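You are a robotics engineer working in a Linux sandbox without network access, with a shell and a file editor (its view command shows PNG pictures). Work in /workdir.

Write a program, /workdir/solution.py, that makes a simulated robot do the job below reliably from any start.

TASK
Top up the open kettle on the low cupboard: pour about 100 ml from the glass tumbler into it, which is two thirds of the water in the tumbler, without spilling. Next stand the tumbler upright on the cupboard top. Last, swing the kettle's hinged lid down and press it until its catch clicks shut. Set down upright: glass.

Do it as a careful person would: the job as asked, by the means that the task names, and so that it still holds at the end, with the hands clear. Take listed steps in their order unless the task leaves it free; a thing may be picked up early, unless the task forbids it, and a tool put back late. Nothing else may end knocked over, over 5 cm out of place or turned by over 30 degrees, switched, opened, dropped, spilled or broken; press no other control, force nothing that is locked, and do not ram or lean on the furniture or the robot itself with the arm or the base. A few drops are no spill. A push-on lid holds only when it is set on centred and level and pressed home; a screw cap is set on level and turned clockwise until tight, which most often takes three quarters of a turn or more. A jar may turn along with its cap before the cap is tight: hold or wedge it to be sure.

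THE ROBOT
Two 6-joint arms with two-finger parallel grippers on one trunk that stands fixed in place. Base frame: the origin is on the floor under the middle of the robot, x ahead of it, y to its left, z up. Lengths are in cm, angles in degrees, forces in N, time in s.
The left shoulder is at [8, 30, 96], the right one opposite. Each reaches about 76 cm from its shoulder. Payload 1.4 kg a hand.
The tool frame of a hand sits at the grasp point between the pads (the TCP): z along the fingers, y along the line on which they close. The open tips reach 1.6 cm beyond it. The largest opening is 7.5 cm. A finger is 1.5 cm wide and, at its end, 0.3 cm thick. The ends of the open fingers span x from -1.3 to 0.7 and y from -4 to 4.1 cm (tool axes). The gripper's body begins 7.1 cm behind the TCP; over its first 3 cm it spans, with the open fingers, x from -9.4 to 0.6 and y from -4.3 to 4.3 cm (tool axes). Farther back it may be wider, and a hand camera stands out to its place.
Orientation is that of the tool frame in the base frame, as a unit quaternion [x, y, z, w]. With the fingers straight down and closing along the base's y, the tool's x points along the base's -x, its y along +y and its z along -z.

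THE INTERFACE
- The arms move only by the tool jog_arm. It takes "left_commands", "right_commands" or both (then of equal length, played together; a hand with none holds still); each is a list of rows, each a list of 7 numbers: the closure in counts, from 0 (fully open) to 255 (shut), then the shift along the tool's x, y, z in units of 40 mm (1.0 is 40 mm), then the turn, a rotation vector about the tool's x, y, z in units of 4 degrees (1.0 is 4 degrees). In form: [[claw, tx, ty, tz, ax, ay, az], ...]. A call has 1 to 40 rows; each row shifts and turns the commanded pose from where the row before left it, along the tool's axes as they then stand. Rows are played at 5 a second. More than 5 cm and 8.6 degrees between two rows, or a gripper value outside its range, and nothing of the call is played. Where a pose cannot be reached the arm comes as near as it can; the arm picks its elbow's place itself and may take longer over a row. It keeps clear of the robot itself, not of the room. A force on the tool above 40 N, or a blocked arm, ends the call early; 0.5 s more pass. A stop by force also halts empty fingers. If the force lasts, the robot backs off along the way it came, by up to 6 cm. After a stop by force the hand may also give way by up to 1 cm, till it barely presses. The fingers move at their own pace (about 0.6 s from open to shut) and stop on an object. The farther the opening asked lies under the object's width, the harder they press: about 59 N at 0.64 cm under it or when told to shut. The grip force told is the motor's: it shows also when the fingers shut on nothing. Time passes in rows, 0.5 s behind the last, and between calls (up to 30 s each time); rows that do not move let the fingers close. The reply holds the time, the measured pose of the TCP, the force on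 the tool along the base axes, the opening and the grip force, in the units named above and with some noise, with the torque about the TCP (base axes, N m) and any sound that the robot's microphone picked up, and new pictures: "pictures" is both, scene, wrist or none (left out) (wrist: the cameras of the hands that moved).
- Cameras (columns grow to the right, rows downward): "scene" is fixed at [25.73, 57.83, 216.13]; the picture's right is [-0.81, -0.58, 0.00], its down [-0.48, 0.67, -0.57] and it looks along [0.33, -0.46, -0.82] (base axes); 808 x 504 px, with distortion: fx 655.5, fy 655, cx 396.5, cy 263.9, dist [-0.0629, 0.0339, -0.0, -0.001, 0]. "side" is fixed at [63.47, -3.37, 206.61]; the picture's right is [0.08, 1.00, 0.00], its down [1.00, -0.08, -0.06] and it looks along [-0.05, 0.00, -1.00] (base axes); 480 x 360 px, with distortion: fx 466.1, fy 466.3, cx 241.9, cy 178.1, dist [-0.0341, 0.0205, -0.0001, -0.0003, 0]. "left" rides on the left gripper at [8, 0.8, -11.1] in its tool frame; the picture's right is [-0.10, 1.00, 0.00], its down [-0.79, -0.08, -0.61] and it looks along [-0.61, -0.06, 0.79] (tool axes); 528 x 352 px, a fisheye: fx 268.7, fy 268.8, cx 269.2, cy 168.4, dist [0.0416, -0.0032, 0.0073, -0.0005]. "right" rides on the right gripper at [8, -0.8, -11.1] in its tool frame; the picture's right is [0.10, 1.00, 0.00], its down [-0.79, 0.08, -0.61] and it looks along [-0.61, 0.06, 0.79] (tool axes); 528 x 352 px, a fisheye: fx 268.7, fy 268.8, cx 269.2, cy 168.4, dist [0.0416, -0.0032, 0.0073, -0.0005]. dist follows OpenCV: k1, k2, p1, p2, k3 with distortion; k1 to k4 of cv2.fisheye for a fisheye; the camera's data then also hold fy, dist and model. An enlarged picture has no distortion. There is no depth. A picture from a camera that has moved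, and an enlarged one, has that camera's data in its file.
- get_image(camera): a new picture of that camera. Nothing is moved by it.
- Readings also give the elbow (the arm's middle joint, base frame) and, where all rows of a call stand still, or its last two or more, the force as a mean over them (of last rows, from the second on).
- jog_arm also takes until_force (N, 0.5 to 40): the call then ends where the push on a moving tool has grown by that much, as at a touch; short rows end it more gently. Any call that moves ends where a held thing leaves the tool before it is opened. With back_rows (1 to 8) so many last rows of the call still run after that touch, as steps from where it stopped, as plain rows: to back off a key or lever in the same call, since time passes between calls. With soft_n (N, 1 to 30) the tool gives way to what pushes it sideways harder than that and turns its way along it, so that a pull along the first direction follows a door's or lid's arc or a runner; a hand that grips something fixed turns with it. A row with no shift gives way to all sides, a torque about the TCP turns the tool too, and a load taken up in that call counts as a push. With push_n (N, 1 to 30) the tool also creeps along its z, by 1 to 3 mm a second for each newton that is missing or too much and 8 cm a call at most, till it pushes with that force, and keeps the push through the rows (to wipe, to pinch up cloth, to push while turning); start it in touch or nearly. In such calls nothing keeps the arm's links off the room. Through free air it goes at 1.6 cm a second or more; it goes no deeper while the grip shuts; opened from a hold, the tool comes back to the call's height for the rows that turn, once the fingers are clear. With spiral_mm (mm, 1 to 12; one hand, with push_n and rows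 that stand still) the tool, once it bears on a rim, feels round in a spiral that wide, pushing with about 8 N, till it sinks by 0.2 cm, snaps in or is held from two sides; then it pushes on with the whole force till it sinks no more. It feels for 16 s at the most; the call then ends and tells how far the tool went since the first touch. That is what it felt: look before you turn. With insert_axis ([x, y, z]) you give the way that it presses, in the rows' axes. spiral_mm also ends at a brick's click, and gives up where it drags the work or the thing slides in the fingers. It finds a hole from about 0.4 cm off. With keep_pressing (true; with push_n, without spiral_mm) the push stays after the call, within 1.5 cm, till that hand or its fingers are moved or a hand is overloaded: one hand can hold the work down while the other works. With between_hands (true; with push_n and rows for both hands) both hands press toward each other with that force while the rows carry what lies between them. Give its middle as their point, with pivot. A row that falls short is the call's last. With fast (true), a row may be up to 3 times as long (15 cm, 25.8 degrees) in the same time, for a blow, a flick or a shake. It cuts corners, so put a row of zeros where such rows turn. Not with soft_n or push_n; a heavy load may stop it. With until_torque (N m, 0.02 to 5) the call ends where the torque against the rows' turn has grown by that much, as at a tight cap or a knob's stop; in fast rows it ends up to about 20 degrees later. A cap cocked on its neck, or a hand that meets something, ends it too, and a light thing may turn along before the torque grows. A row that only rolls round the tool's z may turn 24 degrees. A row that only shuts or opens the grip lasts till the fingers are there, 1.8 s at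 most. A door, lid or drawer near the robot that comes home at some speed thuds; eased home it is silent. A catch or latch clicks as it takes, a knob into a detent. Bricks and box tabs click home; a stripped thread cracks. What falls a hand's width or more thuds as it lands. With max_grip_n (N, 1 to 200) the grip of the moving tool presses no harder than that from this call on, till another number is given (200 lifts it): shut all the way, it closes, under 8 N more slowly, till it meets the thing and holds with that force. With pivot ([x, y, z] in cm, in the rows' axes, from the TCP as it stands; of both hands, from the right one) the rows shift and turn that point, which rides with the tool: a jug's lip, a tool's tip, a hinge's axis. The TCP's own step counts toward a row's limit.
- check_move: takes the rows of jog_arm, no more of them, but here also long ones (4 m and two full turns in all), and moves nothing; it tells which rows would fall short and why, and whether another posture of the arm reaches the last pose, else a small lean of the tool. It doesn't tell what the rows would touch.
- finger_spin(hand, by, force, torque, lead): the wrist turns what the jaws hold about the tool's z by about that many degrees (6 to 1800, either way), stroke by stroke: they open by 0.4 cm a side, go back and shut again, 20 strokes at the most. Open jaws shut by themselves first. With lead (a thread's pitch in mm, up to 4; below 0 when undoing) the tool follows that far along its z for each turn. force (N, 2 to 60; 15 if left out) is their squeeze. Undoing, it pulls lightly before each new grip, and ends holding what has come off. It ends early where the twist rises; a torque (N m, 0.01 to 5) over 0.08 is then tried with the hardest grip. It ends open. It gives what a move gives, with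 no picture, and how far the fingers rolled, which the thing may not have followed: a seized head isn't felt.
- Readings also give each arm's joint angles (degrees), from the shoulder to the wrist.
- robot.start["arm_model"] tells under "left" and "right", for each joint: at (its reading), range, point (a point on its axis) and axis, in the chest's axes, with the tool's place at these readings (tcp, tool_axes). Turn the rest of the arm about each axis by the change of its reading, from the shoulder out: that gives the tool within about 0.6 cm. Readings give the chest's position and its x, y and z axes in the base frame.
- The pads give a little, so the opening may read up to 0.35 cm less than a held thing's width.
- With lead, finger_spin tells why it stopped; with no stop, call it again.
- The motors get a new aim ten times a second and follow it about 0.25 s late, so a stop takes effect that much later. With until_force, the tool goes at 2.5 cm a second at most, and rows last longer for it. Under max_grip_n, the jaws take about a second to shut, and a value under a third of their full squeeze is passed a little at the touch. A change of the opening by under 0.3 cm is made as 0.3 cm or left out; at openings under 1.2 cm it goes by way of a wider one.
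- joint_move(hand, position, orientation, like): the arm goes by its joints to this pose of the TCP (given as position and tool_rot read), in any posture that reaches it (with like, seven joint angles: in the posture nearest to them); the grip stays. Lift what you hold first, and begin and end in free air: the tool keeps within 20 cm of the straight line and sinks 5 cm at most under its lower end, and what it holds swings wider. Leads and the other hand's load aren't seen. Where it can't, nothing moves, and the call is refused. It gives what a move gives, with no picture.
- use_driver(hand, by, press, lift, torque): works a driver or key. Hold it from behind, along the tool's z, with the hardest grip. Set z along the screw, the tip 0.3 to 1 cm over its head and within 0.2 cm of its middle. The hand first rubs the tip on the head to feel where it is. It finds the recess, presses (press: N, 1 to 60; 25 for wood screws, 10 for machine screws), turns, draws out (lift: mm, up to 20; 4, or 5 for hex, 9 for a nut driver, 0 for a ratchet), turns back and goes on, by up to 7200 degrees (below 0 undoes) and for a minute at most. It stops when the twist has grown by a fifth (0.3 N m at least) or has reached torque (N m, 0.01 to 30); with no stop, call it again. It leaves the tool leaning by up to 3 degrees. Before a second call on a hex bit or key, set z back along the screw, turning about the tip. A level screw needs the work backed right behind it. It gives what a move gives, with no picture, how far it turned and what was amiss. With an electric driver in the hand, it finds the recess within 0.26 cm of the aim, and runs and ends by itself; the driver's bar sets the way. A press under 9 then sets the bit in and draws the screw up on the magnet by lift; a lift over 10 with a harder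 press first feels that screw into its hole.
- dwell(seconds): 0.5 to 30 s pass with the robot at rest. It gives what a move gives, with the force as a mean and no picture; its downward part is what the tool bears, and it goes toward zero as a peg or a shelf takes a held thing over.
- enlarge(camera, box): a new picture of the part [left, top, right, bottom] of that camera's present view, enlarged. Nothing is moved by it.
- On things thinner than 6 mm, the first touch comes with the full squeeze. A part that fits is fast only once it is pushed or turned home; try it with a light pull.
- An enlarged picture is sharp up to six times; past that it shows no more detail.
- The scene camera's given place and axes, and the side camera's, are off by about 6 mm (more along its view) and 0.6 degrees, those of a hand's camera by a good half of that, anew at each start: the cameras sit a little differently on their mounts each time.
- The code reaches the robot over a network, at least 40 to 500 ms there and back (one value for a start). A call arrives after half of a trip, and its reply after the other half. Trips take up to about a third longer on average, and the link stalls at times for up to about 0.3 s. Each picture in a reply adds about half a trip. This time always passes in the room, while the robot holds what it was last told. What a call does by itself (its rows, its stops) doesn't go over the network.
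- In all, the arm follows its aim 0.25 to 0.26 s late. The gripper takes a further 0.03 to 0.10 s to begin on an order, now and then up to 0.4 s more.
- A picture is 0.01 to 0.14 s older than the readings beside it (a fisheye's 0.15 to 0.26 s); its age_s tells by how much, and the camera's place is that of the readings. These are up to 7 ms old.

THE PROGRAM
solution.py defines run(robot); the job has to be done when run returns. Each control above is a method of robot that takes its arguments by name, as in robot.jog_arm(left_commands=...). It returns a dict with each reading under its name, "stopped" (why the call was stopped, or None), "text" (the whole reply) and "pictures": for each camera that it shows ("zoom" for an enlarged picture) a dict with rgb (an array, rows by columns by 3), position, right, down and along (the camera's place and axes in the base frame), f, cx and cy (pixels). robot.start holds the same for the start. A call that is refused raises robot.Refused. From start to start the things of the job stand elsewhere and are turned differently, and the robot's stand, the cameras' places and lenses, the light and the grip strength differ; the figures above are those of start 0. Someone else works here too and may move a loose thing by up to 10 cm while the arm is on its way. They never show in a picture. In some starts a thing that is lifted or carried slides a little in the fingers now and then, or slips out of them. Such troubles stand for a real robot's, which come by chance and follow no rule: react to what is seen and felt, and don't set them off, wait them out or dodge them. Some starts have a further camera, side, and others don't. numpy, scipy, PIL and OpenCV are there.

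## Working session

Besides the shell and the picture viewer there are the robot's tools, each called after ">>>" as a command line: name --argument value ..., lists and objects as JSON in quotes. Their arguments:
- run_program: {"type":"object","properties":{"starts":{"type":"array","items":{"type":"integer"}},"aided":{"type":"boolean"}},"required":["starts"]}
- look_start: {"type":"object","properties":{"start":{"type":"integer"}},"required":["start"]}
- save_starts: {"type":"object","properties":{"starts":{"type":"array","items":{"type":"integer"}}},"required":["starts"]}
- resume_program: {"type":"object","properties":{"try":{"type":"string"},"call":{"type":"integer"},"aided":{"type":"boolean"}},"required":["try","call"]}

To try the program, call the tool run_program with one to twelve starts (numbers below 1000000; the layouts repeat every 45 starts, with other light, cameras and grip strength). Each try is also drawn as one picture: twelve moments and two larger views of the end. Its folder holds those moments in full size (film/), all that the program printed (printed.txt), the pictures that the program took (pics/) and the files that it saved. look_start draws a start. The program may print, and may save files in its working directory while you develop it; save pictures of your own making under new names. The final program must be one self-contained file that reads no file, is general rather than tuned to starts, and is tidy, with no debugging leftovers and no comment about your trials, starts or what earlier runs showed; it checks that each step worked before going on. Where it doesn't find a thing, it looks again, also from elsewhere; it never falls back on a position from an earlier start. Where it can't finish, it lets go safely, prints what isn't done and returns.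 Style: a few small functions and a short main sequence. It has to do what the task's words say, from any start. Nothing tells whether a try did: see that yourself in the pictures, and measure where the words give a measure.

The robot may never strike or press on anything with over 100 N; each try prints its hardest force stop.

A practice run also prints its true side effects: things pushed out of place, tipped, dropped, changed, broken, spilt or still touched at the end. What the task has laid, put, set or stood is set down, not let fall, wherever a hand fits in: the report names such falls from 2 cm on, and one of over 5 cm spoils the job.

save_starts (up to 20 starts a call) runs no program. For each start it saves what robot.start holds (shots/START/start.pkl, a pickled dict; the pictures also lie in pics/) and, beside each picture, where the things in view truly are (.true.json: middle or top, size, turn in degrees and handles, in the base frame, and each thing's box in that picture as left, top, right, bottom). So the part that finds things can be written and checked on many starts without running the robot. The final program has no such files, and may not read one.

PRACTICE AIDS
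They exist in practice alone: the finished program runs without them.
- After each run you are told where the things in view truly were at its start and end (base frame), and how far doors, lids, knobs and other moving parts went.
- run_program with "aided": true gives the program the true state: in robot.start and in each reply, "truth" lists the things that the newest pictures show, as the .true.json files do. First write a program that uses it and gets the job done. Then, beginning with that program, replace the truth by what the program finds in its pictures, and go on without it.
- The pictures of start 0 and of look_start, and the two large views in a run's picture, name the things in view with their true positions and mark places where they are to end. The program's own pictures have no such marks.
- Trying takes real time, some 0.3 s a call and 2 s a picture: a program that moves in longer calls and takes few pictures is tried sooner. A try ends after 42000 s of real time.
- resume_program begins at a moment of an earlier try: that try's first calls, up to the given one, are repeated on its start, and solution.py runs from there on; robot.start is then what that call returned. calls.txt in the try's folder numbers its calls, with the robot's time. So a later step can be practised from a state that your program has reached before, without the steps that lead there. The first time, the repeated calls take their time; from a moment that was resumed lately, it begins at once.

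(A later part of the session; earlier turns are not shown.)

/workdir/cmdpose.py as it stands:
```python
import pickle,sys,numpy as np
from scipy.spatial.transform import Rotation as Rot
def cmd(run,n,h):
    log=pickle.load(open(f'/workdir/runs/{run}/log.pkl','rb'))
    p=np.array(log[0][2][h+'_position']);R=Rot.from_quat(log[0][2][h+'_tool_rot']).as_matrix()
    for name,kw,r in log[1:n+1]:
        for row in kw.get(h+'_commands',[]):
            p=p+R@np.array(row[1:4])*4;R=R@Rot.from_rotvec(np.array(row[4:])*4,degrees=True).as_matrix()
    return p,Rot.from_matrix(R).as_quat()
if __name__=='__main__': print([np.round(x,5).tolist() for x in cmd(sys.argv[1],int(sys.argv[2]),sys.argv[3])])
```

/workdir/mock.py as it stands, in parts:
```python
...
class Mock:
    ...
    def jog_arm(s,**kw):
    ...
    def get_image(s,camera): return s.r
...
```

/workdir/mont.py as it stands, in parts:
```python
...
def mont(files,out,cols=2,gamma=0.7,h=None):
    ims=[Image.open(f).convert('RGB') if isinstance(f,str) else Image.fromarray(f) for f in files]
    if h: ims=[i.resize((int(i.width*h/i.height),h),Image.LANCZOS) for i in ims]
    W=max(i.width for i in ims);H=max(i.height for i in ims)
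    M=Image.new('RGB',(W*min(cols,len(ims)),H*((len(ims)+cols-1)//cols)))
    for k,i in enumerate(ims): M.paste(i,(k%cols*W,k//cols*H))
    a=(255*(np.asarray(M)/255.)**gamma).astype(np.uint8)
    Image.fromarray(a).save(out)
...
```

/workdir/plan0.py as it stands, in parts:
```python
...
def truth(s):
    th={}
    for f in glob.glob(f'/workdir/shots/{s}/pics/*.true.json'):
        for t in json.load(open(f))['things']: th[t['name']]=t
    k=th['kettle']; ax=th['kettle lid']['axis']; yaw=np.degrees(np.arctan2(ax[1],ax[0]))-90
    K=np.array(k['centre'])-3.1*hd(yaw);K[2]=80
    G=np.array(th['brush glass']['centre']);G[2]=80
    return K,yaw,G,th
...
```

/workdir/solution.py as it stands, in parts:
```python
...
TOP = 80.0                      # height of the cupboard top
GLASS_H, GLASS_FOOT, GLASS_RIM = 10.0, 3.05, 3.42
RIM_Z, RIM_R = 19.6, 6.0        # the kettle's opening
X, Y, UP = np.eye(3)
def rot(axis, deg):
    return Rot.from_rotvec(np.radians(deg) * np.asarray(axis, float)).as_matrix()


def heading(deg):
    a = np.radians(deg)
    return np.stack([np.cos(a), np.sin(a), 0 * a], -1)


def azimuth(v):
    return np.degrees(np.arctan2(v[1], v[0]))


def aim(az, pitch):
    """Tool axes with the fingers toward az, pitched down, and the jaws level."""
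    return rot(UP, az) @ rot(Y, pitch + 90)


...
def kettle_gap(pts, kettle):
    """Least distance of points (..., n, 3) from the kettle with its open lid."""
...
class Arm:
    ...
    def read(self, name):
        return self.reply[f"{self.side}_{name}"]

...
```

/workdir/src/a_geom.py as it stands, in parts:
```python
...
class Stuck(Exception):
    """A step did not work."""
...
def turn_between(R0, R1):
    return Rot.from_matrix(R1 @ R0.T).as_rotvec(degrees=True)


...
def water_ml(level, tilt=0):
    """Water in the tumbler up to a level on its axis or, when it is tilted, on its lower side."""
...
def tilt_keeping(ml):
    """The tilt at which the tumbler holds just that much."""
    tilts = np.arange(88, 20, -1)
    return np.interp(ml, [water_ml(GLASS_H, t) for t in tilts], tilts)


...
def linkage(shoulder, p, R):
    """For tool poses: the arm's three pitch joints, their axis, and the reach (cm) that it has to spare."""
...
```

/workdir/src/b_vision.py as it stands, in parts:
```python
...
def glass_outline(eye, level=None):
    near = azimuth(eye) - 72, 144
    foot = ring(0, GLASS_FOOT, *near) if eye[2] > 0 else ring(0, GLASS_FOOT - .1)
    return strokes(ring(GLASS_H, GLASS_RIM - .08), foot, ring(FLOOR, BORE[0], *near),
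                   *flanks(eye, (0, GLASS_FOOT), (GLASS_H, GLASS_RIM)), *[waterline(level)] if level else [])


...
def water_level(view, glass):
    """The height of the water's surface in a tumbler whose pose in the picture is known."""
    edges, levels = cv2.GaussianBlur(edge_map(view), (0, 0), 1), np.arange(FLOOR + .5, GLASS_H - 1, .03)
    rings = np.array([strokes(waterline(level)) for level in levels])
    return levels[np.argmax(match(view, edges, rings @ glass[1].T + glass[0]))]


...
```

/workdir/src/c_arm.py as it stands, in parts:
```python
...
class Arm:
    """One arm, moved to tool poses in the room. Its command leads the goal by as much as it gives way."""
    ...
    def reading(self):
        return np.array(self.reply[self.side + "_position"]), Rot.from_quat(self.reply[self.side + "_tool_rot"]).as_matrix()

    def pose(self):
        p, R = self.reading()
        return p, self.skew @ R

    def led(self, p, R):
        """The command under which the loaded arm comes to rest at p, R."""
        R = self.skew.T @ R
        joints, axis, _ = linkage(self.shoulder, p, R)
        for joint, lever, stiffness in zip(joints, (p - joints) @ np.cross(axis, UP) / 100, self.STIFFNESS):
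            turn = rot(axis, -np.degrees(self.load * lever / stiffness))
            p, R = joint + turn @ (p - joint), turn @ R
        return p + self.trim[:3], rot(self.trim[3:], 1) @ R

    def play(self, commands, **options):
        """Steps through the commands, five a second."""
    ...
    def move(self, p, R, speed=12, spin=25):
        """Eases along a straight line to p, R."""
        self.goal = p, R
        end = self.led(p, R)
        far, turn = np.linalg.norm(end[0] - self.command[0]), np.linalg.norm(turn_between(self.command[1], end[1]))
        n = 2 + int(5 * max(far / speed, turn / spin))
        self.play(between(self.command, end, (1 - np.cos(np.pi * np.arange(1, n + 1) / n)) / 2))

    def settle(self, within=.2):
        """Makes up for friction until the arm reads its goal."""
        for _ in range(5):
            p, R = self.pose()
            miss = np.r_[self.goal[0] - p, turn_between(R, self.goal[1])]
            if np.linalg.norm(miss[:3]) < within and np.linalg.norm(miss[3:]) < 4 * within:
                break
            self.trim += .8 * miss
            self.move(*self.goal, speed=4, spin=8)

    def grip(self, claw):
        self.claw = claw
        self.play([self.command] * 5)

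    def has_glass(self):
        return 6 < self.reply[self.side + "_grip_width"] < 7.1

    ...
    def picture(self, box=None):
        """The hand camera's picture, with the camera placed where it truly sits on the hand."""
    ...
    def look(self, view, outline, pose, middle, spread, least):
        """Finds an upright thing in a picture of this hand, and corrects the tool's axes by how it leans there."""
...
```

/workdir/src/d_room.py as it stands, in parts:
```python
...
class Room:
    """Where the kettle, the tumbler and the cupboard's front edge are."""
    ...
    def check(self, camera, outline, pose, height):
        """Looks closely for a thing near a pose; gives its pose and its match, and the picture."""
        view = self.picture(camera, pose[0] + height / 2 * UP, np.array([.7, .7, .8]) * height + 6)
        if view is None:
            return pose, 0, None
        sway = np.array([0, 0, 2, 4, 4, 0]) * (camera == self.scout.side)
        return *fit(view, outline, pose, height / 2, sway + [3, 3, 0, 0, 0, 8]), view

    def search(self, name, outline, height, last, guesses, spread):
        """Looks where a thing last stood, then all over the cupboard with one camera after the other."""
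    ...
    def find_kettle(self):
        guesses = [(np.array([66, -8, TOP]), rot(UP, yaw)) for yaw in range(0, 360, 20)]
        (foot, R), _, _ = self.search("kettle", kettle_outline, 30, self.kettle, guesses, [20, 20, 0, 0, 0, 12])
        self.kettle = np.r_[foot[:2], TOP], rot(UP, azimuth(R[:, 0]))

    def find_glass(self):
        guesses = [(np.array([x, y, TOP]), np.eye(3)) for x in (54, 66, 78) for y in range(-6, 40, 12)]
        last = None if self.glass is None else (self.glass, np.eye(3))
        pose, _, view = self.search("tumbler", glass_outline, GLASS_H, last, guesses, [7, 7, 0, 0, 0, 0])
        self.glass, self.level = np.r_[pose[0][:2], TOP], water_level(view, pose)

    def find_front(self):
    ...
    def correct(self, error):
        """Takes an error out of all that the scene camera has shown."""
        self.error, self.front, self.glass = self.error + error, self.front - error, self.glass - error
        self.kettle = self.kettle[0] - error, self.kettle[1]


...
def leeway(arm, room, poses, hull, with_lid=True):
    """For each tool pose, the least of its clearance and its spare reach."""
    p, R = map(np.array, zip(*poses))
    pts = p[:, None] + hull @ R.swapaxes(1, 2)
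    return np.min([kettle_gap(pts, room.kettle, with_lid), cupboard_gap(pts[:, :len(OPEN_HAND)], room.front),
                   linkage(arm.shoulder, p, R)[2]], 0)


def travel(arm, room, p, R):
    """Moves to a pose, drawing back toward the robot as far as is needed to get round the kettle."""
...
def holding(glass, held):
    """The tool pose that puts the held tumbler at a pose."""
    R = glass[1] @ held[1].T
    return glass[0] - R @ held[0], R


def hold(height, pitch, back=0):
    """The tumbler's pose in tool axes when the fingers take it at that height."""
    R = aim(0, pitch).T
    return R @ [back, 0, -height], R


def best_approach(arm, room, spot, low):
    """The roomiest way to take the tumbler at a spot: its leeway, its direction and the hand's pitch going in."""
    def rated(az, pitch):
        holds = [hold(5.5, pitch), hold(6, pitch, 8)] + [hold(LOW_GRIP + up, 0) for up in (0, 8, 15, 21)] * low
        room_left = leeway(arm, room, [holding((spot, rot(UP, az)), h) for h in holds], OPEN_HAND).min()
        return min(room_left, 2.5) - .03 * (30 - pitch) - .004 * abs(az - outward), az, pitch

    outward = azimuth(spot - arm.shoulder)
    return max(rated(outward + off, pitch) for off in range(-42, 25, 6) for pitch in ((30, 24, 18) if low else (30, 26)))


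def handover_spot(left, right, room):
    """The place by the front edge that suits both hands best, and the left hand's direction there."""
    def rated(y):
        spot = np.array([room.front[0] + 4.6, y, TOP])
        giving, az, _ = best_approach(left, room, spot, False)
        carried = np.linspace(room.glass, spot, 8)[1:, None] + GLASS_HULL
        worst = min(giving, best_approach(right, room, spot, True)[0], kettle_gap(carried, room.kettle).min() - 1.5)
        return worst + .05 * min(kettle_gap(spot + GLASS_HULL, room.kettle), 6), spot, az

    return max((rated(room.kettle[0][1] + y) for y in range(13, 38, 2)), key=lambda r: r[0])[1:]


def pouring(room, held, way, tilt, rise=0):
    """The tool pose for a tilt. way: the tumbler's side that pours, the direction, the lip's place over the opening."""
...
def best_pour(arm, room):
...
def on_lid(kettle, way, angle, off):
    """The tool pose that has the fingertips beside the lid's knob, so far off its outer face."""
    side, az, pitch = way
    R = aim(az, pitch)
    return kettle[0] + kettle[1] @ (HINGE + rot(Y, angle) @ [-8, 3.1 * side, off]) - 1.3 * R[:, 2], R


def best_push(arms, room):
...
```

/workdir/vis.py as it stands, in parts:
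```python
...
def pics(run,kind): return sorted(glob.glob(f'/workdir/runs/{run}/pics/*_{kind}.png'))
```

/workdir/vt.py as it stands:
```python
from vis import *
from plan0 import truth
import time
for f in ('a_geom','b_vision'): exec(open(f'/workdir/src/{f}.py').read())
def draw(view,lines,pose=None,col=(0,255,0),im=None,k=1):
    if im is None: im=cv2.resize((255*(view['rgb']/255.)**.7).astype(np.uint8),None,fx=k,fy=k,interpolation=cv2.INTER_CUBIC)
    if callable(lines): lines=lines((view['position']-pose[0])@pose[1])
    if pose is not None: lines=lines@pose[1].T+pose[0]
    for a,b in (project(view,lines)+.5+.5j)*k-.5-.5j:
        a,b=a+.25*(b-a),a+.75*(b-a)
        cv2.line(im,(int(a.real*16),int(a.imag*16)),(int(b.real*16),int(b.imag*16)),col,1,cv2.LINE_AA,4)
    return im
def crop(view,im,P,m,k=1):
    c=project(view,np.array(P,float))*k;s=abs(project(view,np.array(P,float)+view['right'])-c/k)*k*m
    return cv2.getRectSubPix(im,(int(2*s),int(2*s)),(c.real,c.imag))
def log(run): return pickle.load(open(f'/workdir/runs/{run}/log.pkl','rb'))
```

```bash
cd /workdir; python3 - <<'E'
s=open('/workdir/src/d_room.py').read()
s=s.replace("for up in (0, 8, 15, 21)] * low","for up in (0, 8)] * low")
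s=s.replace("linkage(arm.shoulder, p, R)[2]], 0)","linkage(arm.shoulder, p, R)[2] + .5], 0)")
s=s.replace("(30, 24, 18) if low","(30, 24, 18, 13) if low")
s=s.replace('''    def rated(y):
        spot = np.array([room.front[0] + 4.6, y, TOP])''','''    def rated(inside, y):
        spot = np.array([room.front[0] + inside, room.kettle[0][1] + y, TOP])''')
s=s.replace("return worst + .05 * min(kettle_gap(spot + GLASS_HULL, room.kettle), 6), spot, az","return worst + .05 * min(kettle_gap(spot + GLASS_HULL, room.kettle), 6) + .2 * inside, spot, az")
s=s.replace("max((rated(room.kettle[0][1] + y) for y in range(13, 38, 2)), key","max((rated(inside, y) for inside in (3.5, 4.5) for y in range(13, 38)), key")
open('/workdir/src/d_room.py','w').write(s)
E
cat > src/e_steps.py <<'E'


# ---------------------------------------------------------------- the steps
CLOSE_UP = [110, 20, 430, 340]


def close_in(arm, room, az, pitch):
    """Looks at the tumbler from nearer and nearer until the fingers are lined up; gives where it stands."""
    glass, spread = room.glass, [4.5, 4.5, 3, 6, 6, 0]
    travel(arm, room, *holding((glass, rot(UP, az)), hold(13, pitch + 15, 16)))
    (from_above, _), score, _ = room.check("scene", glass_outline, (glass, np.eye(3)), GLASS_H)
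    for back in (8, 4, 4):
        arm.settle()
        seen = arm.look(arm.picture(CLOSE_UP), lambda eye: glass_outline(eye, room.level), (glass, np.eye(3)), 5, spread, .2)
        if seen is None:
            raise Stuck("the tumbler is not in front of the hand")
        glass, spread = seen[0], [1.8, 1.8, 1.5, 3, 3, 0]
        arm.move(*holding((glass, rot(UP, az)), hold(5.5, pitch, back)), speed=7)
    if score > .42 and np.linalg.norm(from_above - room.glass) < 1:
        room.correct((from_above - glass) * [1, 1, 0])
    return glass


def pick_up(arm, room, low):
    """Takes the tumbler, low and level or from above, and lifts it a little."""
    _, az, pitch = best_approach(arm, room, room.glass, low)
    place = close_in(arm, room, az, pitch), rot(UP, az)
    for held in [hold(5.5, pitch)] + [hold(LOW_GRIP, 0, .2)] * low:
        arm.move(*holding(place, held), speed=4, spin=18)
        arm.settle()
    tell("at", arm)  #DEV
    arm.grip(255)
    if not arm.has_glass():
        raise Stuck("the fingers missed the tumbler")
    arm.held, arm.place, arm.load = held, place, GLASS_WEIGHT + water_ml(room.level) / 100
    for up in (.3, 2):
        arm.move(*holding((place[0] + up * UP, place[1]), held), speed=5, spin=10)
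    tell("lift", arm)  #DEV
    arm.settle(.4)
    tell("lifted", arm)  #DEV


def put_down(arm, room):
    """Stands the tumbler at the arm's place, lets go and draws the hand back."""
    def above(up):
        return holding((arm.place[0] + up * UP, arm.place[1]), arm.held)

    for up in (2, .5):
        arm.move(*above(up), speed=6)
        arm.settle(.3)
    tell("over", arm)  #DEV
    arm.load, arm.trim = 0, np.zeros(6)
    arm.move(*above(0), speed=3, spin=6)
    tell("down", arm)  #DEV
    room.glass = np.r_[arm.place[0][:2], TOP]
    let_go(arm, room)


def let_go(arm, room):
    """Opens the hand, backs it straight off and brings it to rest."""
    arm.load, arm.held = 0, None
    arm.grip(0)
    tell("open", arm)  #DEV
    p, R = arm.goal
    arm.move(p - 8 * heading(azimuth(R[:, 2])) + UP, R, speed=6)
    travel(arm, room, *arm.rest)


def look_at_held(arm, room):
    """Checks how the tumbler sits in the fingers; gives the water that it holds."""
    if not arm.has_glass():
        raise Stuck("the tumbler has slipped from the fingers")
    view, (p, R) = arm.picture(CLOSE_UP), arm.pose()
    glass, score = fit(view, glass_outline, (p + R @ arm.held[0], R @ arm.held[1]), 3, [1.2, 1.2, 1.5, 4, 8, 0])
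    note("held", score, (glass[0] - p) @ R - arm.held[0], turn_between(arm.held[1], R.T @ glass[1]), water_level(view, glass))  #DEV
    if score > .2:
        arm.held = (glass[0] - p) @ R, R.T @ glass[1]
    return water_ml(water_level(view, glass))


def take_glass(left, right, room):
    """Gets the tumbler into the right hand, by way of the left one where need be."""
    for _ in range(6):
        room.find_kettle()
        room.find_glass()
        note("room", room.glass, room.level, water_ml(room.level), best_approach(right, room, room.glass, True)[0])  #DEV
        spot, az = handover_spot(left, right, room)
        near = np.linalg.norm(spot - room.glass) < 1.5
        arm = right if best_approach(right, room, room.glass, True)[0] > (0 if near else 1.8) else left
        try:
            pick_up(arm, room, low=arm is right)
            if arm is right:
                return
            spot, az = handover_spot(left, right, room)
            left.place = np.r_[spot[:2], left.place[0][2]], rot(UP, az)
            put_down(left, room)
        except Stuck as why:
            print("Once more, as", why)
            let_go(arm, room)
    raise Stuck("the tumbler could not be picked up")


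def line_up(arm, room, tilt):
    """Brings the tumbler to the kettle's opening, tilted but not yet pouring; gives the way to pour."""
    way = best_pour(arm, room)
    note("way", way[0], way[1], np.array(way[2]))  #DEV
    travel(arm, room, *pouring(room, arm.held, way, 0, 3))
    arm.settle(.4)
    tell("by", arm)  #DEV
    look_at_held(arm, room)
    if CFG["dry"]: return way  #DEV
    for rise, spread in ((3, [2, 2, 2, 6, 6, 5]), (0, [1, 1, 1, 3, 3, 3])):
        arm.move(*pouring(room, arm.held, way, tilt, rise), speed=5, spin=14)
        arm.settle(.3)
        tell("rdy", arm)  #DEV
        room.kettle = arm.look(arm.picture(), kettle_outline, room.kettle, RIM_Z, spread, .15) or room.kettle
    arm.move(*pouring(room, arm.held, way, tilt), speed=3, spin=6)
    arm.settle()
    return way


def pour(arm, room):
    full = water_ml(room.level)
    keep = full - (WANTED_ML + full * 2 / 3) / 2
    arm.move(*holding((arm.place[0] + 8 * UP, arm.place[1]), arm.held), speed=7)
    look_at_held(arm, room)
    start, end = tilt_keeping(full) - 12, tilt_keeping(keep) + CFG["extra"]
    way = line_up(arm, room, start)
    if not CFG["dry"]:  #DEV
        tell("go%.1f" % start, arm); peek(arm, room)  #DEV
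        tilts = np.linspace(start, end, 1 + round(5 * (end - start) / CFG["rate"]))[1:]
        arm.play([arm.led(*pouring(room, arm.held, way, t)) for t in tilts])
        arm.goal = pouring(room, arm.held, way, end)
        tell("end%.1f" % end, arm); peek(arm, room)  #DEV
        arm.play([arm.command] * CFG["hold"])
        tell("held", arm)  #DEV
        arm.load = GLASS_WEIGHT + keep / 100
        arm.play([arm.led(*pouring(room, arm.held, way, t)) for t in np.linspace(end, 20, 9)[1:]])
        arm.move(*pouring(room, arm.held, way, 0, 2))
        arm.settle(.4)
        tell("up", arm); peek(arm, room)  #DEV
        left = look_at_held(arm, room)
        note("poured", full - left, "of", full, "aim", full - keep)  #DEV
        if CFG["stop"]: raise Stuck("dev stop")  #DEV
    travel(arm, room, *holding((arm.place[0] + 8 * UP, arm.place[1]), arm.held))
    look_at_held(arm, room)


def shut_lid(arms, room):
    room.find_kettle()
    arm, way = best_push(arms, room)
    note("push", arm.side, np.array(way))  #DEV
    travel(arm, room, room.kettle[0] + 26 * UP - 21 * heading(way[1]), aim(way[1], 38))
    arm.settle()
    kettle = arm.look(arm.picture(), kettle_outline, room.kettle, RIM_Z, [3, 3, 3, 6, 6, 6], .25)
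    if kettle is None:
        raise Stuck("the kettle is not in front of the hand")
    room.kettle = kettle
    arm.grip(255)
    travel(arm, room, *on_lid(kettle, way, LID_OPEN, 6))
    arm.settle()
    tell("lid0", arm); peek(arm, room)  #DEV
    arm.move(*on_lid(kettle, way, LID_OPEN, 1.5), speed=5)
    arm.play([arm.led(*on_lid(kettle, way, angle, 1.5)) for angle in np.linspace(LID_OPEN, 0, 20)])
    arm.goal = on_lid(kettle, way, 0, 1)
    tell("lid1", arm); peek(arm, room)  #DEV
    for force in (3, 6, 9, 12, 16, 20, 25):
        arm.load = -force
        arm.move(*arm.goal, speed=6, spin=10)
        tell("press%d" % force, arm)  #DEV
        if "click" in arm.reply["text"]:
            break
    peek(arm, room)  #DEV
    arm.load = 0
    arm.move(*arm.goal)
    arm.move(*on_lid(kettle, way, 0, 7), speed=6)
    travel(arm, room, *arm.rest)
    peek(arm, room)  #DEV


def main(robot):
    left, right = Arm(robot, "left"), Arm(robot, "right")
    room = Room(robot, left)
    for arm in (right, left):
        arm.move(*arm.rest)
    room.find_front()
    if not CFG["lidonly"]:
        take_glass(left, right, room)
        pour(right, room)
        put_down(right, room)
    shut_lid((right, left), room)
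E
cat > src/z_dev.py <<'E'


import pickle, re
class Rec:
    def __init__(s,robot):
        s.r=robot; s.start=robot.start; s.Refused=robot.Refused; s.log=[('start',{},s.strip(robot.start))]; s.truth={}; s.keep(robot.start)
    def keep(s,r):
        for t in r.get('truth') or []: s.truth[t['name']]=t
    def strip(s,r):
        o={k:v for k,v in r.items() if k not in('pictures','scene','left','right','side')}
        o['pictures']={c:{k:v for k,v in p.items() if k!='rgb'} for c,p in r.get('pictures',{}).items()}
        return o
    def __getattr__(s,n):
        def f(**kw):
            r=getattr(s.r,n)(**kw); s.log.append((n,kw,s.strip(r))); s.keep(r); return r
        return f
NOTES=[]
def fmt(x):
    if isinstance(x,np.ndarray): return '['+' '.join('%.2f'%v for v in x.ravel())+']'
    return '%.2f'%x if isinstance(x,(float,np.floating)) else str(x)
def note(*a): NOTES.append('%d '%(len(REC.log)-1)+' '.join(map(fmt,a)))
def tell(tag,a):
    p,R=a.pose();r=a.reply;g=REC.truth.get('brush glass');l=REC.truth.get('kettle lid')
    if g and CFG.get('truth',1) and not tag.startswith('press'):
        a.robot.get_image(camera='scene');g=REC.truth['brush glass'];l=REC.truth['kettle lid']
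    extra=[f'{k}={v}' for k,v in r.items() if re.search('sound|heard|click|thud|mic',k+' '+(v if isinstance(v,str) and k!='text' else ''))]
    if tag[:3] in('lid','pre'): t=('lid',l and l['now'],'F',np.array(r[a.side+'_contact_force']))
    elif a.held is not None: t=('est',p+R@(a.held[0]+5*a.held[1][:,2]),np.degrees(np.arccos(min(1,(R@a.held[1])[2,2]))),'true',g and g['centre'],g and g['tilt'],'w',r[a.side+'_grip_width'])
    else: t=('p',p,'true',g and g['centre'],g and g['tilt'])
    note(tag,a.side[0],'t',r['time'],'miss',np.r_[a.goal[0]-p,turn_between(R,a.goal[1])],'trim',a.trim,*t,*extra)
def peek(a,room):
    if CFG.get('peek',1): room.picture('scene',room.kettle[0]+22*UP,np.array([20,20,14]))
def run(robot):
    global REC
    REC=robot=Rec(robot)
    for k,v in CFG.items():
        if isinstance(v,dict): CFG[k]=v.get(round(robot.start['pictures']['scene']['f'],1),v[None])
    try: main(robot)
    except Stuck as e: print('STUCK',e)
    except Exception as e:
        import traceback; print('CRASH',traceback.format_exc()[-400:])
    finally:
        pickle.dump(robot.log,open('log.pkl','wb'));open('notes.txt','w').write('\n'.join(NOTES)+'\n')
        for n in NOTES:
            if re.search('poured',n): print(n)
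E
cat > build.sh <<'E'
#!/bin/bash
# dev build: build.sh "dry=1,..."
cd /workdir
(cat src/[a-e]_*.py src/z_dev.py; echo "CFG=dict(dry=0,lidonly=0,stop=0,extra=0,rate=20,hold=6); CFG.update(dict($1))") > solution.py
E
chmod +x build.sh; sed -i 's/        self.held = None            # the tumbler.s pose in tool axes/&\n        self.place = None           # where it is to be stood down/' src/c_arm.py
OMP_NUM_THREADS=1 python3 pt.py 7 14 24 | cut -c1-60; ./build.sh "lidonly=1"; python3 -c "import ast;ast.parse(open('solution.py').read())"; which pyflakes; python3 -m pyflakes solution.py
```

```text
7 y-94 L2.5 d-2 Sy15 R1.9,26,13 pour(-60, -70, (-2.5, -1, 4.
14 y90 L2.5 d-7 Sy14 R1.9,19,13 pour(60, 70, (-2.5, 2, 3.5))
24 y85 L1.2 d-7 Sy17 R1.7,34,13 pour(60, 110, (-2.5, 0, 4.5)which: no pyflakes in (/usr/local/sbin:/usr/local/bin:/usr/sbin:/usr/bin:/sbin:/bin)
python3.13: No module named pyflakes
```

>>> run_program --starts '[0]' --aided true

```text
start 0: the program ran to its end; ended at 47 s after 27 calls; force stops 0; side effects: none; picture: runs/011_start0/film.png
truly, at the start (base frame, cm): brush glass middle [65.9, 5.9, 85.0], turned 34.0 degrees; kettle middle [67.0, -11.9, 89.8], turned 90.0 degrees; low cupboard top top [74.8, -10.0, 80.0], turned -90.0 degrees; kettle lid middle [66.9, -9.7, 105.6], turned to 81.9 degrees (shut 0.0, open 82.0); kettle base middle [78.0, -35.2, 81.1], turned -90.0 degrees; kettle switch middle [76.7, -9.5, 82.2], turned to -0.0 degrees (shut 0.0, open 14.0)
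truly, at the end (base frame, cm): brush glass middle [65.9, 5.9, 85.0], turned 34.0 degrees; kettle middle [67.0, -11.9, 89.8], turned 90.0 degrees; low cupboard top top [74.8, -10.0, 80.0], turned -90.0 degrees; kettle lid middle [66.9, -14.6, 100.2], turned to 2.9 degrees (shut 0.0, open 82.0); kettle switch middle [76.7, -9.5, 82.2], turned to 0.0 degrees (shut 0.0, open 14.0); egg middle [83.8, -3.8, 82.8], turned -126.0 degrees; egg bowl middle [83.5, -2.0, 83.4], turned 0.0 degrees; kettle base plug middle [93.8, -23.0, 95.0], turned -90.0 degrees; kettle base middle [78.0, -35.2, 81.1], turned -90.0 degrees; egg middle [84.0, 0.4, 82.8], turned -165.0 degrees; kettle base cord middle [90.4, -26.1, 83.1]; soap pump middle [88.8, 19.0, 102.5], slid to -0.0 (shut 0.0, open 1.3)
truly, parts that move: kettle lid turns from 0 (shut) to 82 (open) degrees: 81.9 at the start, 2.3 to 81.9 on the way, 2.9 at the end; kettle switch turns from 0 (shut) to 14 (open) degrees: -0 at the start, -0 to -0 on the way, 0 at the end; soap pump slides from 0 (shut) to 13 (open) mm: -0 at the start, -0 to -0 on the way, -0 at the end
STUCK the right arm was stopped: stopped in row 4 (right hand): the arm was blocked (hand on something outside); the commanded pose is now the measured one
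```

```bash
cd /workdir
cat runs/011_start0/notes.txt; ls runs/011_start0/pics/*.png | xargs -n1 basename | tr '\n' ' '; python3 -c "
from vt import *
L=log('011_start0');print(L[-1][2]['text'])
mont(pics('011_start0','zoom')[-2:]+pics('011_start0','right')[-1:],'pics/m.png',3,.7,400)"
```

```text
3 front scene 0.51 [53.09 -8.42 80.00] [0.16 0.20 0.51 0.51 0.51]
7 search kettle scene 0.68 [65.27 -12.93 80.00]
7 push right [1.00 26.06 30.00]
10 look right 0.69 [2.44 -1.50 -0.80] [1.47 2.40]
19 lid0 r t 33.00 miss [0.90 0.19 -0.33 -0.48 0.95 -0.10] trim [4.43 -0.04 1.56 -0.44 0.32 -0.47] lid 81.90 F [-3.20 -0.80 -1.40]
23 lid1 r t 40.60 miss [0.07 0.01 -0.45 -0.67 1.27 0.11] trim [4.43 -0.04 1.56 -0.44 0.32 -0.47] lid 2.80 F [7.80 0.60 3.30]
25 press3 r t 43.00 miss [0.11 -0.09 -0.26 -0.67 1.66 -0.52] trim [4.43 -0.04 1.56 -0.44 0.32 -0.47] lid 2.50 F [1.50 1.00 5.70]
26 press6 r t 44.50 miss [0.18 -0.15 -0.10 -0.66 1.30 -0.85] trim [4.43 -0.04 1.56 -0.44 0.32 -0.47] lid 2.30 F [1.80 0.50 6.20]
000_left.png 000_right.png 000_scene.png 000_side.png 003_zoom.png 004_zoom.png 006_zoom.png 008_zoom.png 009_zoom.png 013_right.png 024_scene.png 025_zoom.png 029_scene.png 030_zoom.png time: 46.6
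left_position: [26.03, 36.1, 88.06]
left_tool_rot: [-0.131, 0.977, 0.027, 0.168]
left_contact_force: [0.2, -0.4, 0.7]
left_ft_torque: [0.01, 0.02, -0.01]
left_grip_width: 7.5
left_gripper_force: 0.1
left_joint angles: [-16.7, -19.1, 0.0, 143.3, 36.2, 90.0, -1.4]
left_elbow: [-0.42, 28.08, 120.92]
right_position: [63.83, -16.0, 102.13]
right_tool_rot: [-0.21, 0.835, 0.112, 0.497]
right_contact_force: [-0.4, -0.2, -0.1]
right_ft_torque: [0.05, -0.11, 0.04]
right_grip_width: 0.0
right_gripper_force: 45.1
right_joint angles: [10.3, 31.5, 0.0, 74.1, 14.2, 75.5, -9.6]
right_elbow: [21.48, -27.21, 118.5]
right joints allow a turn about the tool's z of: [130.0, -110.0]
chest position: [-0.0, 0.01, 96.0]
chest axes: [[1.0, 0.0, 0.0], [0.0, 1.0, 0.0], [0.0, 0.0, 1.0]]
stops so far: 1
stopped in row 4 (right hand): the arm was blocked (hand on something outside); the commanded pose is now the measured one
```

View /workdir/pics/m.png

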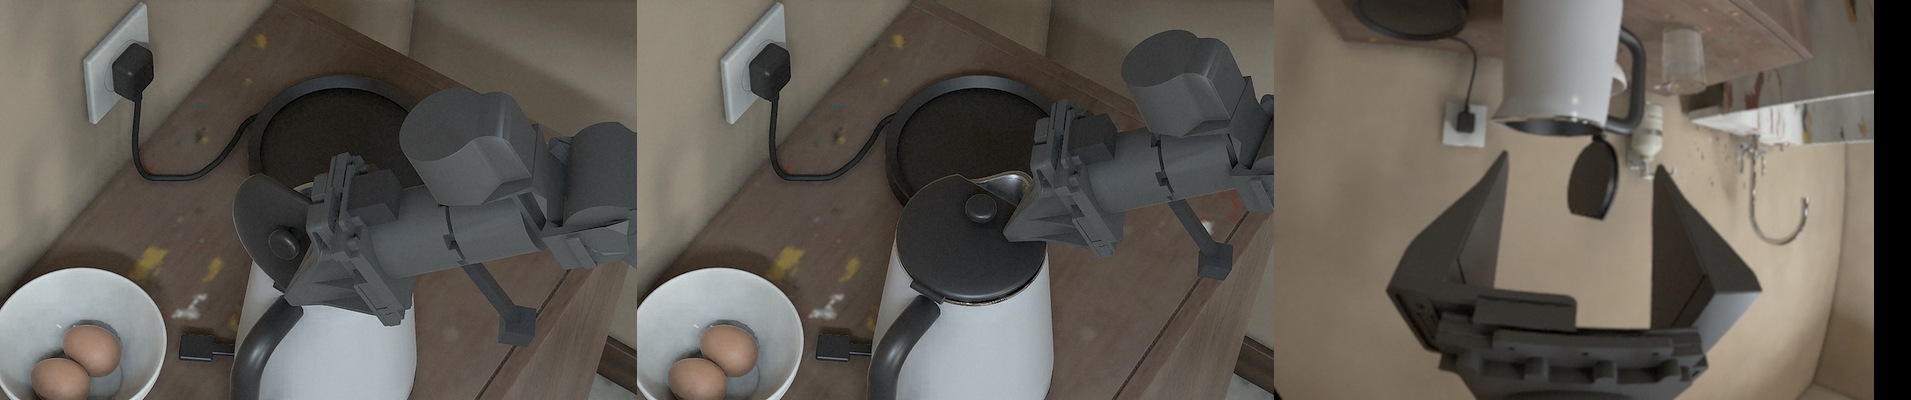

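```bash
cd /workdir; python3 -c "
from vt import *
L=log('011_start0')
for i,(n,kw,r) in enumerate(L):
    if i>=11 and 'right_position' in r:
        p=np.array(r['right_position']);R=Rot.from_quat(r['right_tool_rot']).as_matrix()
        print(i,len(kw.get('right_commands',[])),p,r['right_joint angles'],round(float(linkage(np.array([6,-30,96]),p,R)[2]),2),[l for l in r['text'].split('\n') if ':' not in l or 'reach' in l or 'short' in l])
print([ (j['range']) for j in L[0][2]['arm_model']['right']['joints']] if 'joints' in L[0][2]['arm_model']['right'] else L[0][2]['arm_model']['right'].keys())
"
cat > x_press.py <<'E'
def run(robot):
    import numpy as np
    from scipy.spatial.transform import Rotation as Rot
    R=Rot.from_quat(robot.start['right_tool_rot']).as_matrix()
    ax=[float(v) for v in R.T@[0,0,-1]]
    def go(**kw):
        try: r=robot.jog_arm(right_commands=[[255,0,0,0,0,0,0]]*kw.pop('n',25),pictures='scene',**kw)
        except robot.Refused as e: print('refused',e);return
        print(kw.keys(),r['time'],r['right_position'],r['right_contact_force'],[t['now'] for t in r['truth'] if t['name']=='kettle lid'],r['text'].split('chest axes')[1].split('\n')[1:])
    go(push_n=12,insert_axis=ax,keep_pressing=True)
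    go(push_n=20,insert_axis=ax,keep_pressing=True)
    go(push_n=28,insert_axis=ax)
    go(n=3)
E
cp x_press.py solution.py
```

```text
11 5 [ 46.38 -22.12 106.02] [6.0, -3.5, 0.0, 102.5, 30.8, 74.1, -12.8] 11.43 []
12 11 [ 60.02  -3.65 109.87] [26.1, 38.2, 0.0, 44.0, 38.9, 90.1, -1.3] 1.55 []
13 3 [ 62.39  -3.33 110.38] [25.3, 52.9, 0.0, 16.1, 51.0, 89.7, -1.6] -0.15 ['right hand out of reach, approached as far as the arm can: row 2 (row 2: the arm is stretched; short by 0.5 cm and 0.0 degrees)']
14 3 [ 62.81  -3.51 108.11] [25.0, 52.2, 0.0, 21.9, 48.4, 89.6, -1.7] -0.06 ['right hand out of reach, approached as far as the arm can: row 2 (row 2: the arm is stretched; short by 0.8 cm and 1.0 degrees)']
15 3 [ 62.82  -3.61 108.33] [24.9, 52.6, 0.0, 20.5, 49.2, 89.5, -1.7] -0.11 ['right hand out of reach, approached as far as the arm can: row 2 (row 2: the arm is stretched; short by 0.8 cm and 0.0 degrees)']
16 3 [ 62.86  -3.69 108.33] [24.8, 52.6, 0.0, 20.5, 49.2, 89.4, -1.8] -0.11 ['right hand out of reach, approached as far as the arm can: row 2 (row 2: the arm is stretched; short by 0.7 cm and 0.0 degrees)']
17 3 [ 62.84  -3.79 109.2 ] [24.7, 52.7, 0.0, 18.9, 49.7, 89.4, -1.8] -0.12 ['right hand out of reach, approached as far as the arm can: row 2 (row 2: the arm is stretched; short by 0.7 cm and 0.0 degrees)']
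18 2 [ 62.88  -3.84 109.54] [24.7, 52.6, 0.0, 18.5, 49.7, 89.4, -1.8] -0.15 ['right hand out of reach, approached as far as the arm can: row 2 (row 2: the arm is stretched; short by 0.4 cm and 0.0 degrees)']
21 6 [ 62.97  -8.26 106.71] [19.9, 41.2, 0.0, 44.8, 37.5, 85.4, -4.0] 1.71 []
22 20 [ 63.67 -16.49 101.9 ] [10.3, 31.8, 0.0, 73.0, 16.6, 77.1, -9.1] 6.58 []
25 4 [ 63.63 -16.39 101.71] [10.2, 31.6, 0.0, 74.0, 15.4, 76.5, -9.6] 6.79 []
26 4 [ 63.56 -16.33 101.55] [10.2, 31.6, 0.0, 74.1, 15.6, 76.2, -9.5] 6.76 []
27 4 [ 63.83 -16.   102.13] [10.3, 31.5, 0.0, 74.1, 14.2, 75.5, -9.6] 6.82 []
dict_keys(['at', 'range', 'point', 'axis', 'slides', 'tcp', 'tool_axes'])
```

>>> resume_program --try "011_start0" --call 24 --aided true

```text
start 0: the program ran to its end; ended at 61 s after 4 calls; force stops 0; side effects: kettle is still touched; kettle lid is still touched; picture: runs/012_start0/film.png
truly, at the start (base frame, cm): brush glass middle [65.9, 5.9, 85.0], turned 34.0 degrees; kettle middle [67.0, -11.9, 89.8], turned 90.0 degrees; low cupboard top top [74.8, -10.0, 80.0], turned -90.0 degrees; kettle lid middle [66.9, -9.7, 105.6], turned to 81.9 degrees (shut 0.0, open 82.0); kettle base middle [78.0, -35.2, 81.1], turned -90.0 degrees; kettle switch middle [76.7, -9.5, 82.2], turned to -0.0 degrees (shut 0.0, open 14.0)
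truly, at the end (base frame, cm): brush glass middle [65.9, 5.9, 85.0], turned 34.0 degrees; kettle middle [67.9, -12.5, 90.1], turned 98.0 degrees; low cupboard top top [74.8, -10.0, 80.0], turned -90.0 degrees; kettle lid middle [68.6, -15.2, 100.4], turned to 2.3 degrees (shut 0.0, open 82.0); kettle switch middle [76.9, -9.0, 82.1], turned to 0.0 degrees (shut 0.0, open 14.0); egg middle [83.8, -3.8, 82.8], turned -126.0 degrees; egg bowl middle [83.5, -2.0, 83.4], turned 0.0 degrees; kettle base plug middle [93.8, -23.0, 95.0], turned -90.0 degrees; egg middle [84.0, 0.4, 82.8], turned -165.0 degrees; kettle base cord middle [90.4, -26.1, 83.1]; kettle base middle [78.0, -35.2, 81.1], turned -90.0 degrees; soap pump middle [88.8, 19.0, 102.5], slid to -0.0 (shut 0.0, open 1.3)
truly, parts that move: kettle lid turns from 0 (shut) to 82 (open) degrees: 81.9 at the start, 2.3 to 81.9 on the way, 2.3 at the end; kettle switch turns from 0 (shut) to 14 (open) degrees: -0 at the start, -0 to -0 on the way, 0 at the end; soap pump slides from 0 (shut) to 13 (open) mm: -0 at the start, -0 to -0 on the way, -0 at the end
dict_keys(['push_n', 'insert_axis', 'keep_pressing']) 47.3 [65.52, -15.79, 101.4] [-0.9, 0.3, 8.6] [2.3] []
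dict_keys(['push_n', 'insert_axis', 'keep_pressing']) 53.7 [67.57, -14.27, 101.27] [-2.3, -0.3, 0.0] [2.8] ['stops so far: 1', 'stopped in row 25 (right hand): the arm was blocked (hand on something outside); the commanded pose is now the measured one']
dict_keys(['push_n', 'insert_axis']) 59.6 [71.24, -12.88, 101.89] [-13.6, -3.8, 9.8] [2.3] ['stops so far: 1']
dict_keys([]) 61.2 [71.24, -12.88, 101.89] [-12.6, -2.3, 9.3] [2.3] ['stops so far: 1']
```

```bash
cd /workdir
cat > x_press.py <<'E'
def run(robot):
    a=Arm(robot,'right');a.claw=255;a.mount=0
    a.command=np.array(CMD[0]),Rot.from_quat(CMD[1]).as_matrix()
    p,R=a.reading();p=p-.2*UP
    a.move(p,R)
    for F in (10,14,18,22,27):
        cmds=[]
        for f in np.r_[np.linspace(0,F,9)[1:],F,F,np.linspace(F,0,8)[1:]]:
            a.load=-f;cmds.append(a.led(p,R))
        try: a.play(cmds,pictures='scene')
        except Stuck as e: print(e)
        r=a.reply
        print(F,r['time'],r['right_position'],r['right_contact_force'],[t['now'] for t in r['truth'] if t['name']=='kettle lid'],r['text'].split('chest axes')[1].split('\n')[1:])
        if 'click' in r['text']: print({k:v for k,v in r.items() if 'click' in str(k)+str(v) and k not in('text','truth')});break
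E
(cat src/[a-c]_*.py x_press.py; echo "CMD=$(python3 cmdpose.py 011_start0 24 right)") > solution.py; tail -1 solution.py
```

```text
CMD=[[68.16998, -16.52243, 103.51332], [-0.20022, 0.85299, 0.09588, 0.47236]]
```

>>> resume_program --try "011_start0" --call 24 --aided true

```text
start 0: the program ran to its end; ended at 65 s after 6 calls; force stops 0; side effects: none; picture: runs/013_start0/film.png
truly, at the start (base frame, cm): brush glass middle [65.9, 5.9, 85.0], turned 34.0 degrees; kettle middle [67.0, -11.9, 89.8], turned 90.0 degrees; low cupboard top top [74.8, -10.0, 80.0], turned -90.0 degrees; kettle lid middle [66.9, -9.7, 105.6], turned to 81.9 degrees (shut 0.0, open 82.0); kettle base middle [78.0, -35.2, 81.1], turned -90.0 degrees; kettle switch middle [76.7, -9.5, 82.2], turned to -0.0 degrees (shut 0.0, open 14.0)
truly, at the end (base frame, cm): brush glass middle [65.9, 5.9, 85.0], turned 34.0 degrees; kettle middle [67.0, -11.9, 89.8], turned 90.0 degrees; low cupboard top top [74.8, -10.0, 80.0], turned -90.0 degrees; kettle lid middle [66.9, -14.6, 100.2], turned to 2.9 degrees (shut 0.0, open 82.0); kettle switch middle [76.7, -9.5, 82.2], turned to 0.0 degrees (shut 0.0, open 14.0); kettle base middle [78.0, -35.2, 81.1], turned -90.0 degrees; egg middle [83.8, -3.8, 82.8], turned -126.0 degrees; egg bowl middle [83.5, -2.0, 83.4], turned 0.0 degrees; egg middle [84.0, 0.4, 82.8], turned -165.0 degrees; kettle base plug middle [93.8, -23.0, 95.0], turned -90.0 degrees; kettle base cord middle [90.4, -26.1, 83.1]
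truly, parts that move: kettle lid turns from 0 (shut) to 82 (open) degrees: 81.9 at the start, 2.8 to 81.9 on the way, 2.9 at the end; kettle switch turns from 0 (shut) to 14 (open) degrees: -0 at the start, -0 to -0 on the way, 0 at the end; soap pump slides from 0 (shut) to 13 (open) mm: -0 at the start, -0 to -0 on the way, -0 at the end
10 47.1 [58.6, -16.83, 98.67] [-1.0, 0.0, -2.7] [2.9] []
14 51.5 [58.49, -16.78, 98.63] [0.5, -0.5, -4.2] [2.9] []
18 55.8 [58.51, -16.82, 98.73] [-2.1, -1.2, -2.4] [2.9] []
22 60.1 [58.58, -16.75, 98.69] [6.0, 0.2, -0.4] [2.9] []
27 64.4 [58.51, -16.68, 98.63] [0.5, -0.7, -3.6] [2.9] []
```

```bash
cd /workdir
python3 - <<'E'
s=open('/workdir/src/e_steps.py').read()
s=s.replace('''    room.kettle = kettle
    arm.grip(255)
''','''    room.kettle = kettle
    way = best_push([arm], room)[1]
    note("push", arm.side, np.array(way))  #DEV
    arm.grip(255)
''')
a=s.index('    for force in (3, 6');b=s.index('    arm.move(*on_lid(kettle, way, 0, 7)')
s=s[:a]+'''    for force in (10, 14, 18, 22, 27):
        push = np.interp(np.arange(18), [-1, 8, 10, 17], [0, force, force, 0])
        arm.play([arm.led(*arm.goal, -f) for f in push], pictures="scene")
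        tell("press%d" % force, arm)  #DEV
        if "click" in arm.reply["text"]:
            break
    peek(arm, room)  #DEV
'''+s[b:]
s=s.replace("    arm.load, arm.trim = 0, np.zeros(6)\n","    arm.load, arm.trim = 0, arm.free_trim\n")
s=s.replace("    arm.held, arm.place, arm.load = held,","    arm.free_trim = arm.trim.copy()\n    arm.held, arm.place, arm.load = held,")
open('/workdir/src/e_steps.py','w').write(s)
s=open('/workdir/src/c_arm.py').read()
s=s.replace("def led(self, p, R):","def led(self, p, R, extra=0):").replace("self.load * lever / stiffness","(self.load + extra) * lever / stiffness")
s=s.replace("self.trim += .8 * miss","self.trim = self.trim + .8 * miss")
open('/workdir/src/c_arm.py','w').write(s)
s=open('/workdir/src/z_dev.py').read()
s=s.replace("    if tag[:3] in","    extra+=[l[:60] for l in r['text'].split('\\n') if 'out of reach' in l]\n    if tag[:3] in")
open('/workdir/src/z_dev.py','w').write(s)
E
./build.sh "lidonly=1"
```

```text
(no output)
```

>>> run_program --starts '[0,7,6]' --aided true

```text
start 0: the program ran to its end; ended at 57 s after 28 calls; force stops 0; side effects: none; picture: runs/014_start0/film.png
truly, at the start (base frame, cm): brush glass middle [65.9, 5.9, 85.0], turned 34.0 degrees; kettle middle [67.0, -11.9, 89.8], turned 90.0 degrees; low cupboard top top [74.8, -10.0, 80.0], turned -90.0 degrees; kettle lid middle [66.9, -9.7, 105.6], turned to 81.9 degrees (shut 0.0, open 82.0); kettle base middle [78.0, -35.2, 81.1], turned -90.0 degrees; kettle switch middle [76.7, -9.5, 82.2], turned to -0.0 degrees (shut 0.0, open 14.0)
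truly, at the end (base frame, cm): brush glass middle [65.9, 5.9, 85.0], turned 34.0 degrees; kettle middle [67.0, -11.9, 89.8], turned 90.0 degrees; low cupboard top top [74.8, -10.0, 80.0], turned -90.0 degrees; kettle lid middle [66.9, -14.7, 99.9], turned to -0.0 degrees (shut 0.0, open 82.0)
truly, parts that move: kettle lid turns from 0 (shut) to 82 (open) degrees: 81.9 at the start, -0 to 81.9 on the way, -0 at the end; kettle switch turns from 0 (shut) to 14 (open) degrees: -0 at the start, -0 to -0 on the way, 0 at the end; soap pump slides from 0 (shut) to 13 (open) mm: -0 at the start, -0 to -0 on the way, -0 at the end

start 7: the program ran to its end; ended at 50 s after 30 calls; force stops 0; side effects: none; picture: runs/014_start7/film.png
truly, at the start (base frame, cm): brush glass middle [67.8, 17.4, 85.0], turned 166.0 degrees; kettle middle [66.7, -6.3, 89.8], turned -94.0 degrees; low cupboard top top [79.8, -10.0, 80.0], turned -90.0 degrees; kettle lid middle [66.6, -8.5, 105.6], turned to 81.9 degrees (shut 0.0, open 82.0); kettle switch middle [56.9, -8.0, 82.2], turned to -0.0 degrees (shut 0.0, open 14.0); kettle base middle [83.0, -35.2, 81.1], turned -90.0 degrees
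truly, at the end (base frame, cm): brush glass middle [67.8, 17.4, 85.0], turned 166.0 degrees; kettle middle [66.7, -6.3, 89.8], turned -94.0 degrees; low cupboard top top [79.8, -10.0, 80.0], turned -90.0 degrees; kettle lid middle [66.9, -3.5, 99.9], turned to -0.0 degrees (shut 0.0, open 82.0); kettle switch middle [56.9, -8.0, 82.2], turned to 0.0 degrees (shut 0.0, open 14.0)
truly, parts that move: kettle lid turns from 0 (shut) to 82 (open) degrees: 81.9 at the start, -0 to 81.9 on the way, -0 at the end; kettle switch turns from 0 (shut) to 14 (open) degrees: -0 at the start, -0 to -0 on the way, 0 at the end; soap pump slides from 0 (shut) to 13 (open) mm: -0 at the start, -0 to -0 on the way, -0 at the end

start 6: the program ran to its end; ended at 52 s after 25 calls; force stops 0; side effects: none; picture: runs/014_start6/film.png
truly, at the start (base frame, cm): brush glass middle [56.5, 22.6, 85.0], turned -13.0 degrees; kettle middle [58.4, -10.4, 89.8], turned 177.0 degrees; low cupboard top top [69.8, -5.0, 80.0], turned -90.0 degrees; kettle lid middle [56.2, -10.4, 105.6], turned to 81.9 degrees (shut 0.0, open 82.0); kettle base middle [73.0, -30.2, 81.1], turned -90.0 degrees; kettle switch middle [56.5, -0.7, 82.2], turned to -0.0 degrees (shut 0.0, open 14.0)
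truly, at the end (base frame, cm): brush glass middle [56.5, 22.6, 85.0], turned -13.0 degrees; kettle middle [58.4, -10.4, 89.8], turned 177.0 degrees; low cupboard top top [69.8, -5.0, 80.0], turned -90.0 degrees; kettle lid middle [61.2, -10.6, 99.9], turned to -0.0 degrees (shut 0.0, open 82.0)
truly, parts that move: kettle lid turns from 0 (shut) to 82 (open) degrees: 81.9 at the start, -0 to 81.9 on the way, -0 at the end; kettle switch turns from 0 (shut) to 14 (open) degrees: -0 at the start, -0 to -0 on the way, 0 at the end; soap pump slides from 0 (shut) to 13 (open) mm: -0 at the start, -0 to -0 on the way, -0 at the end
```

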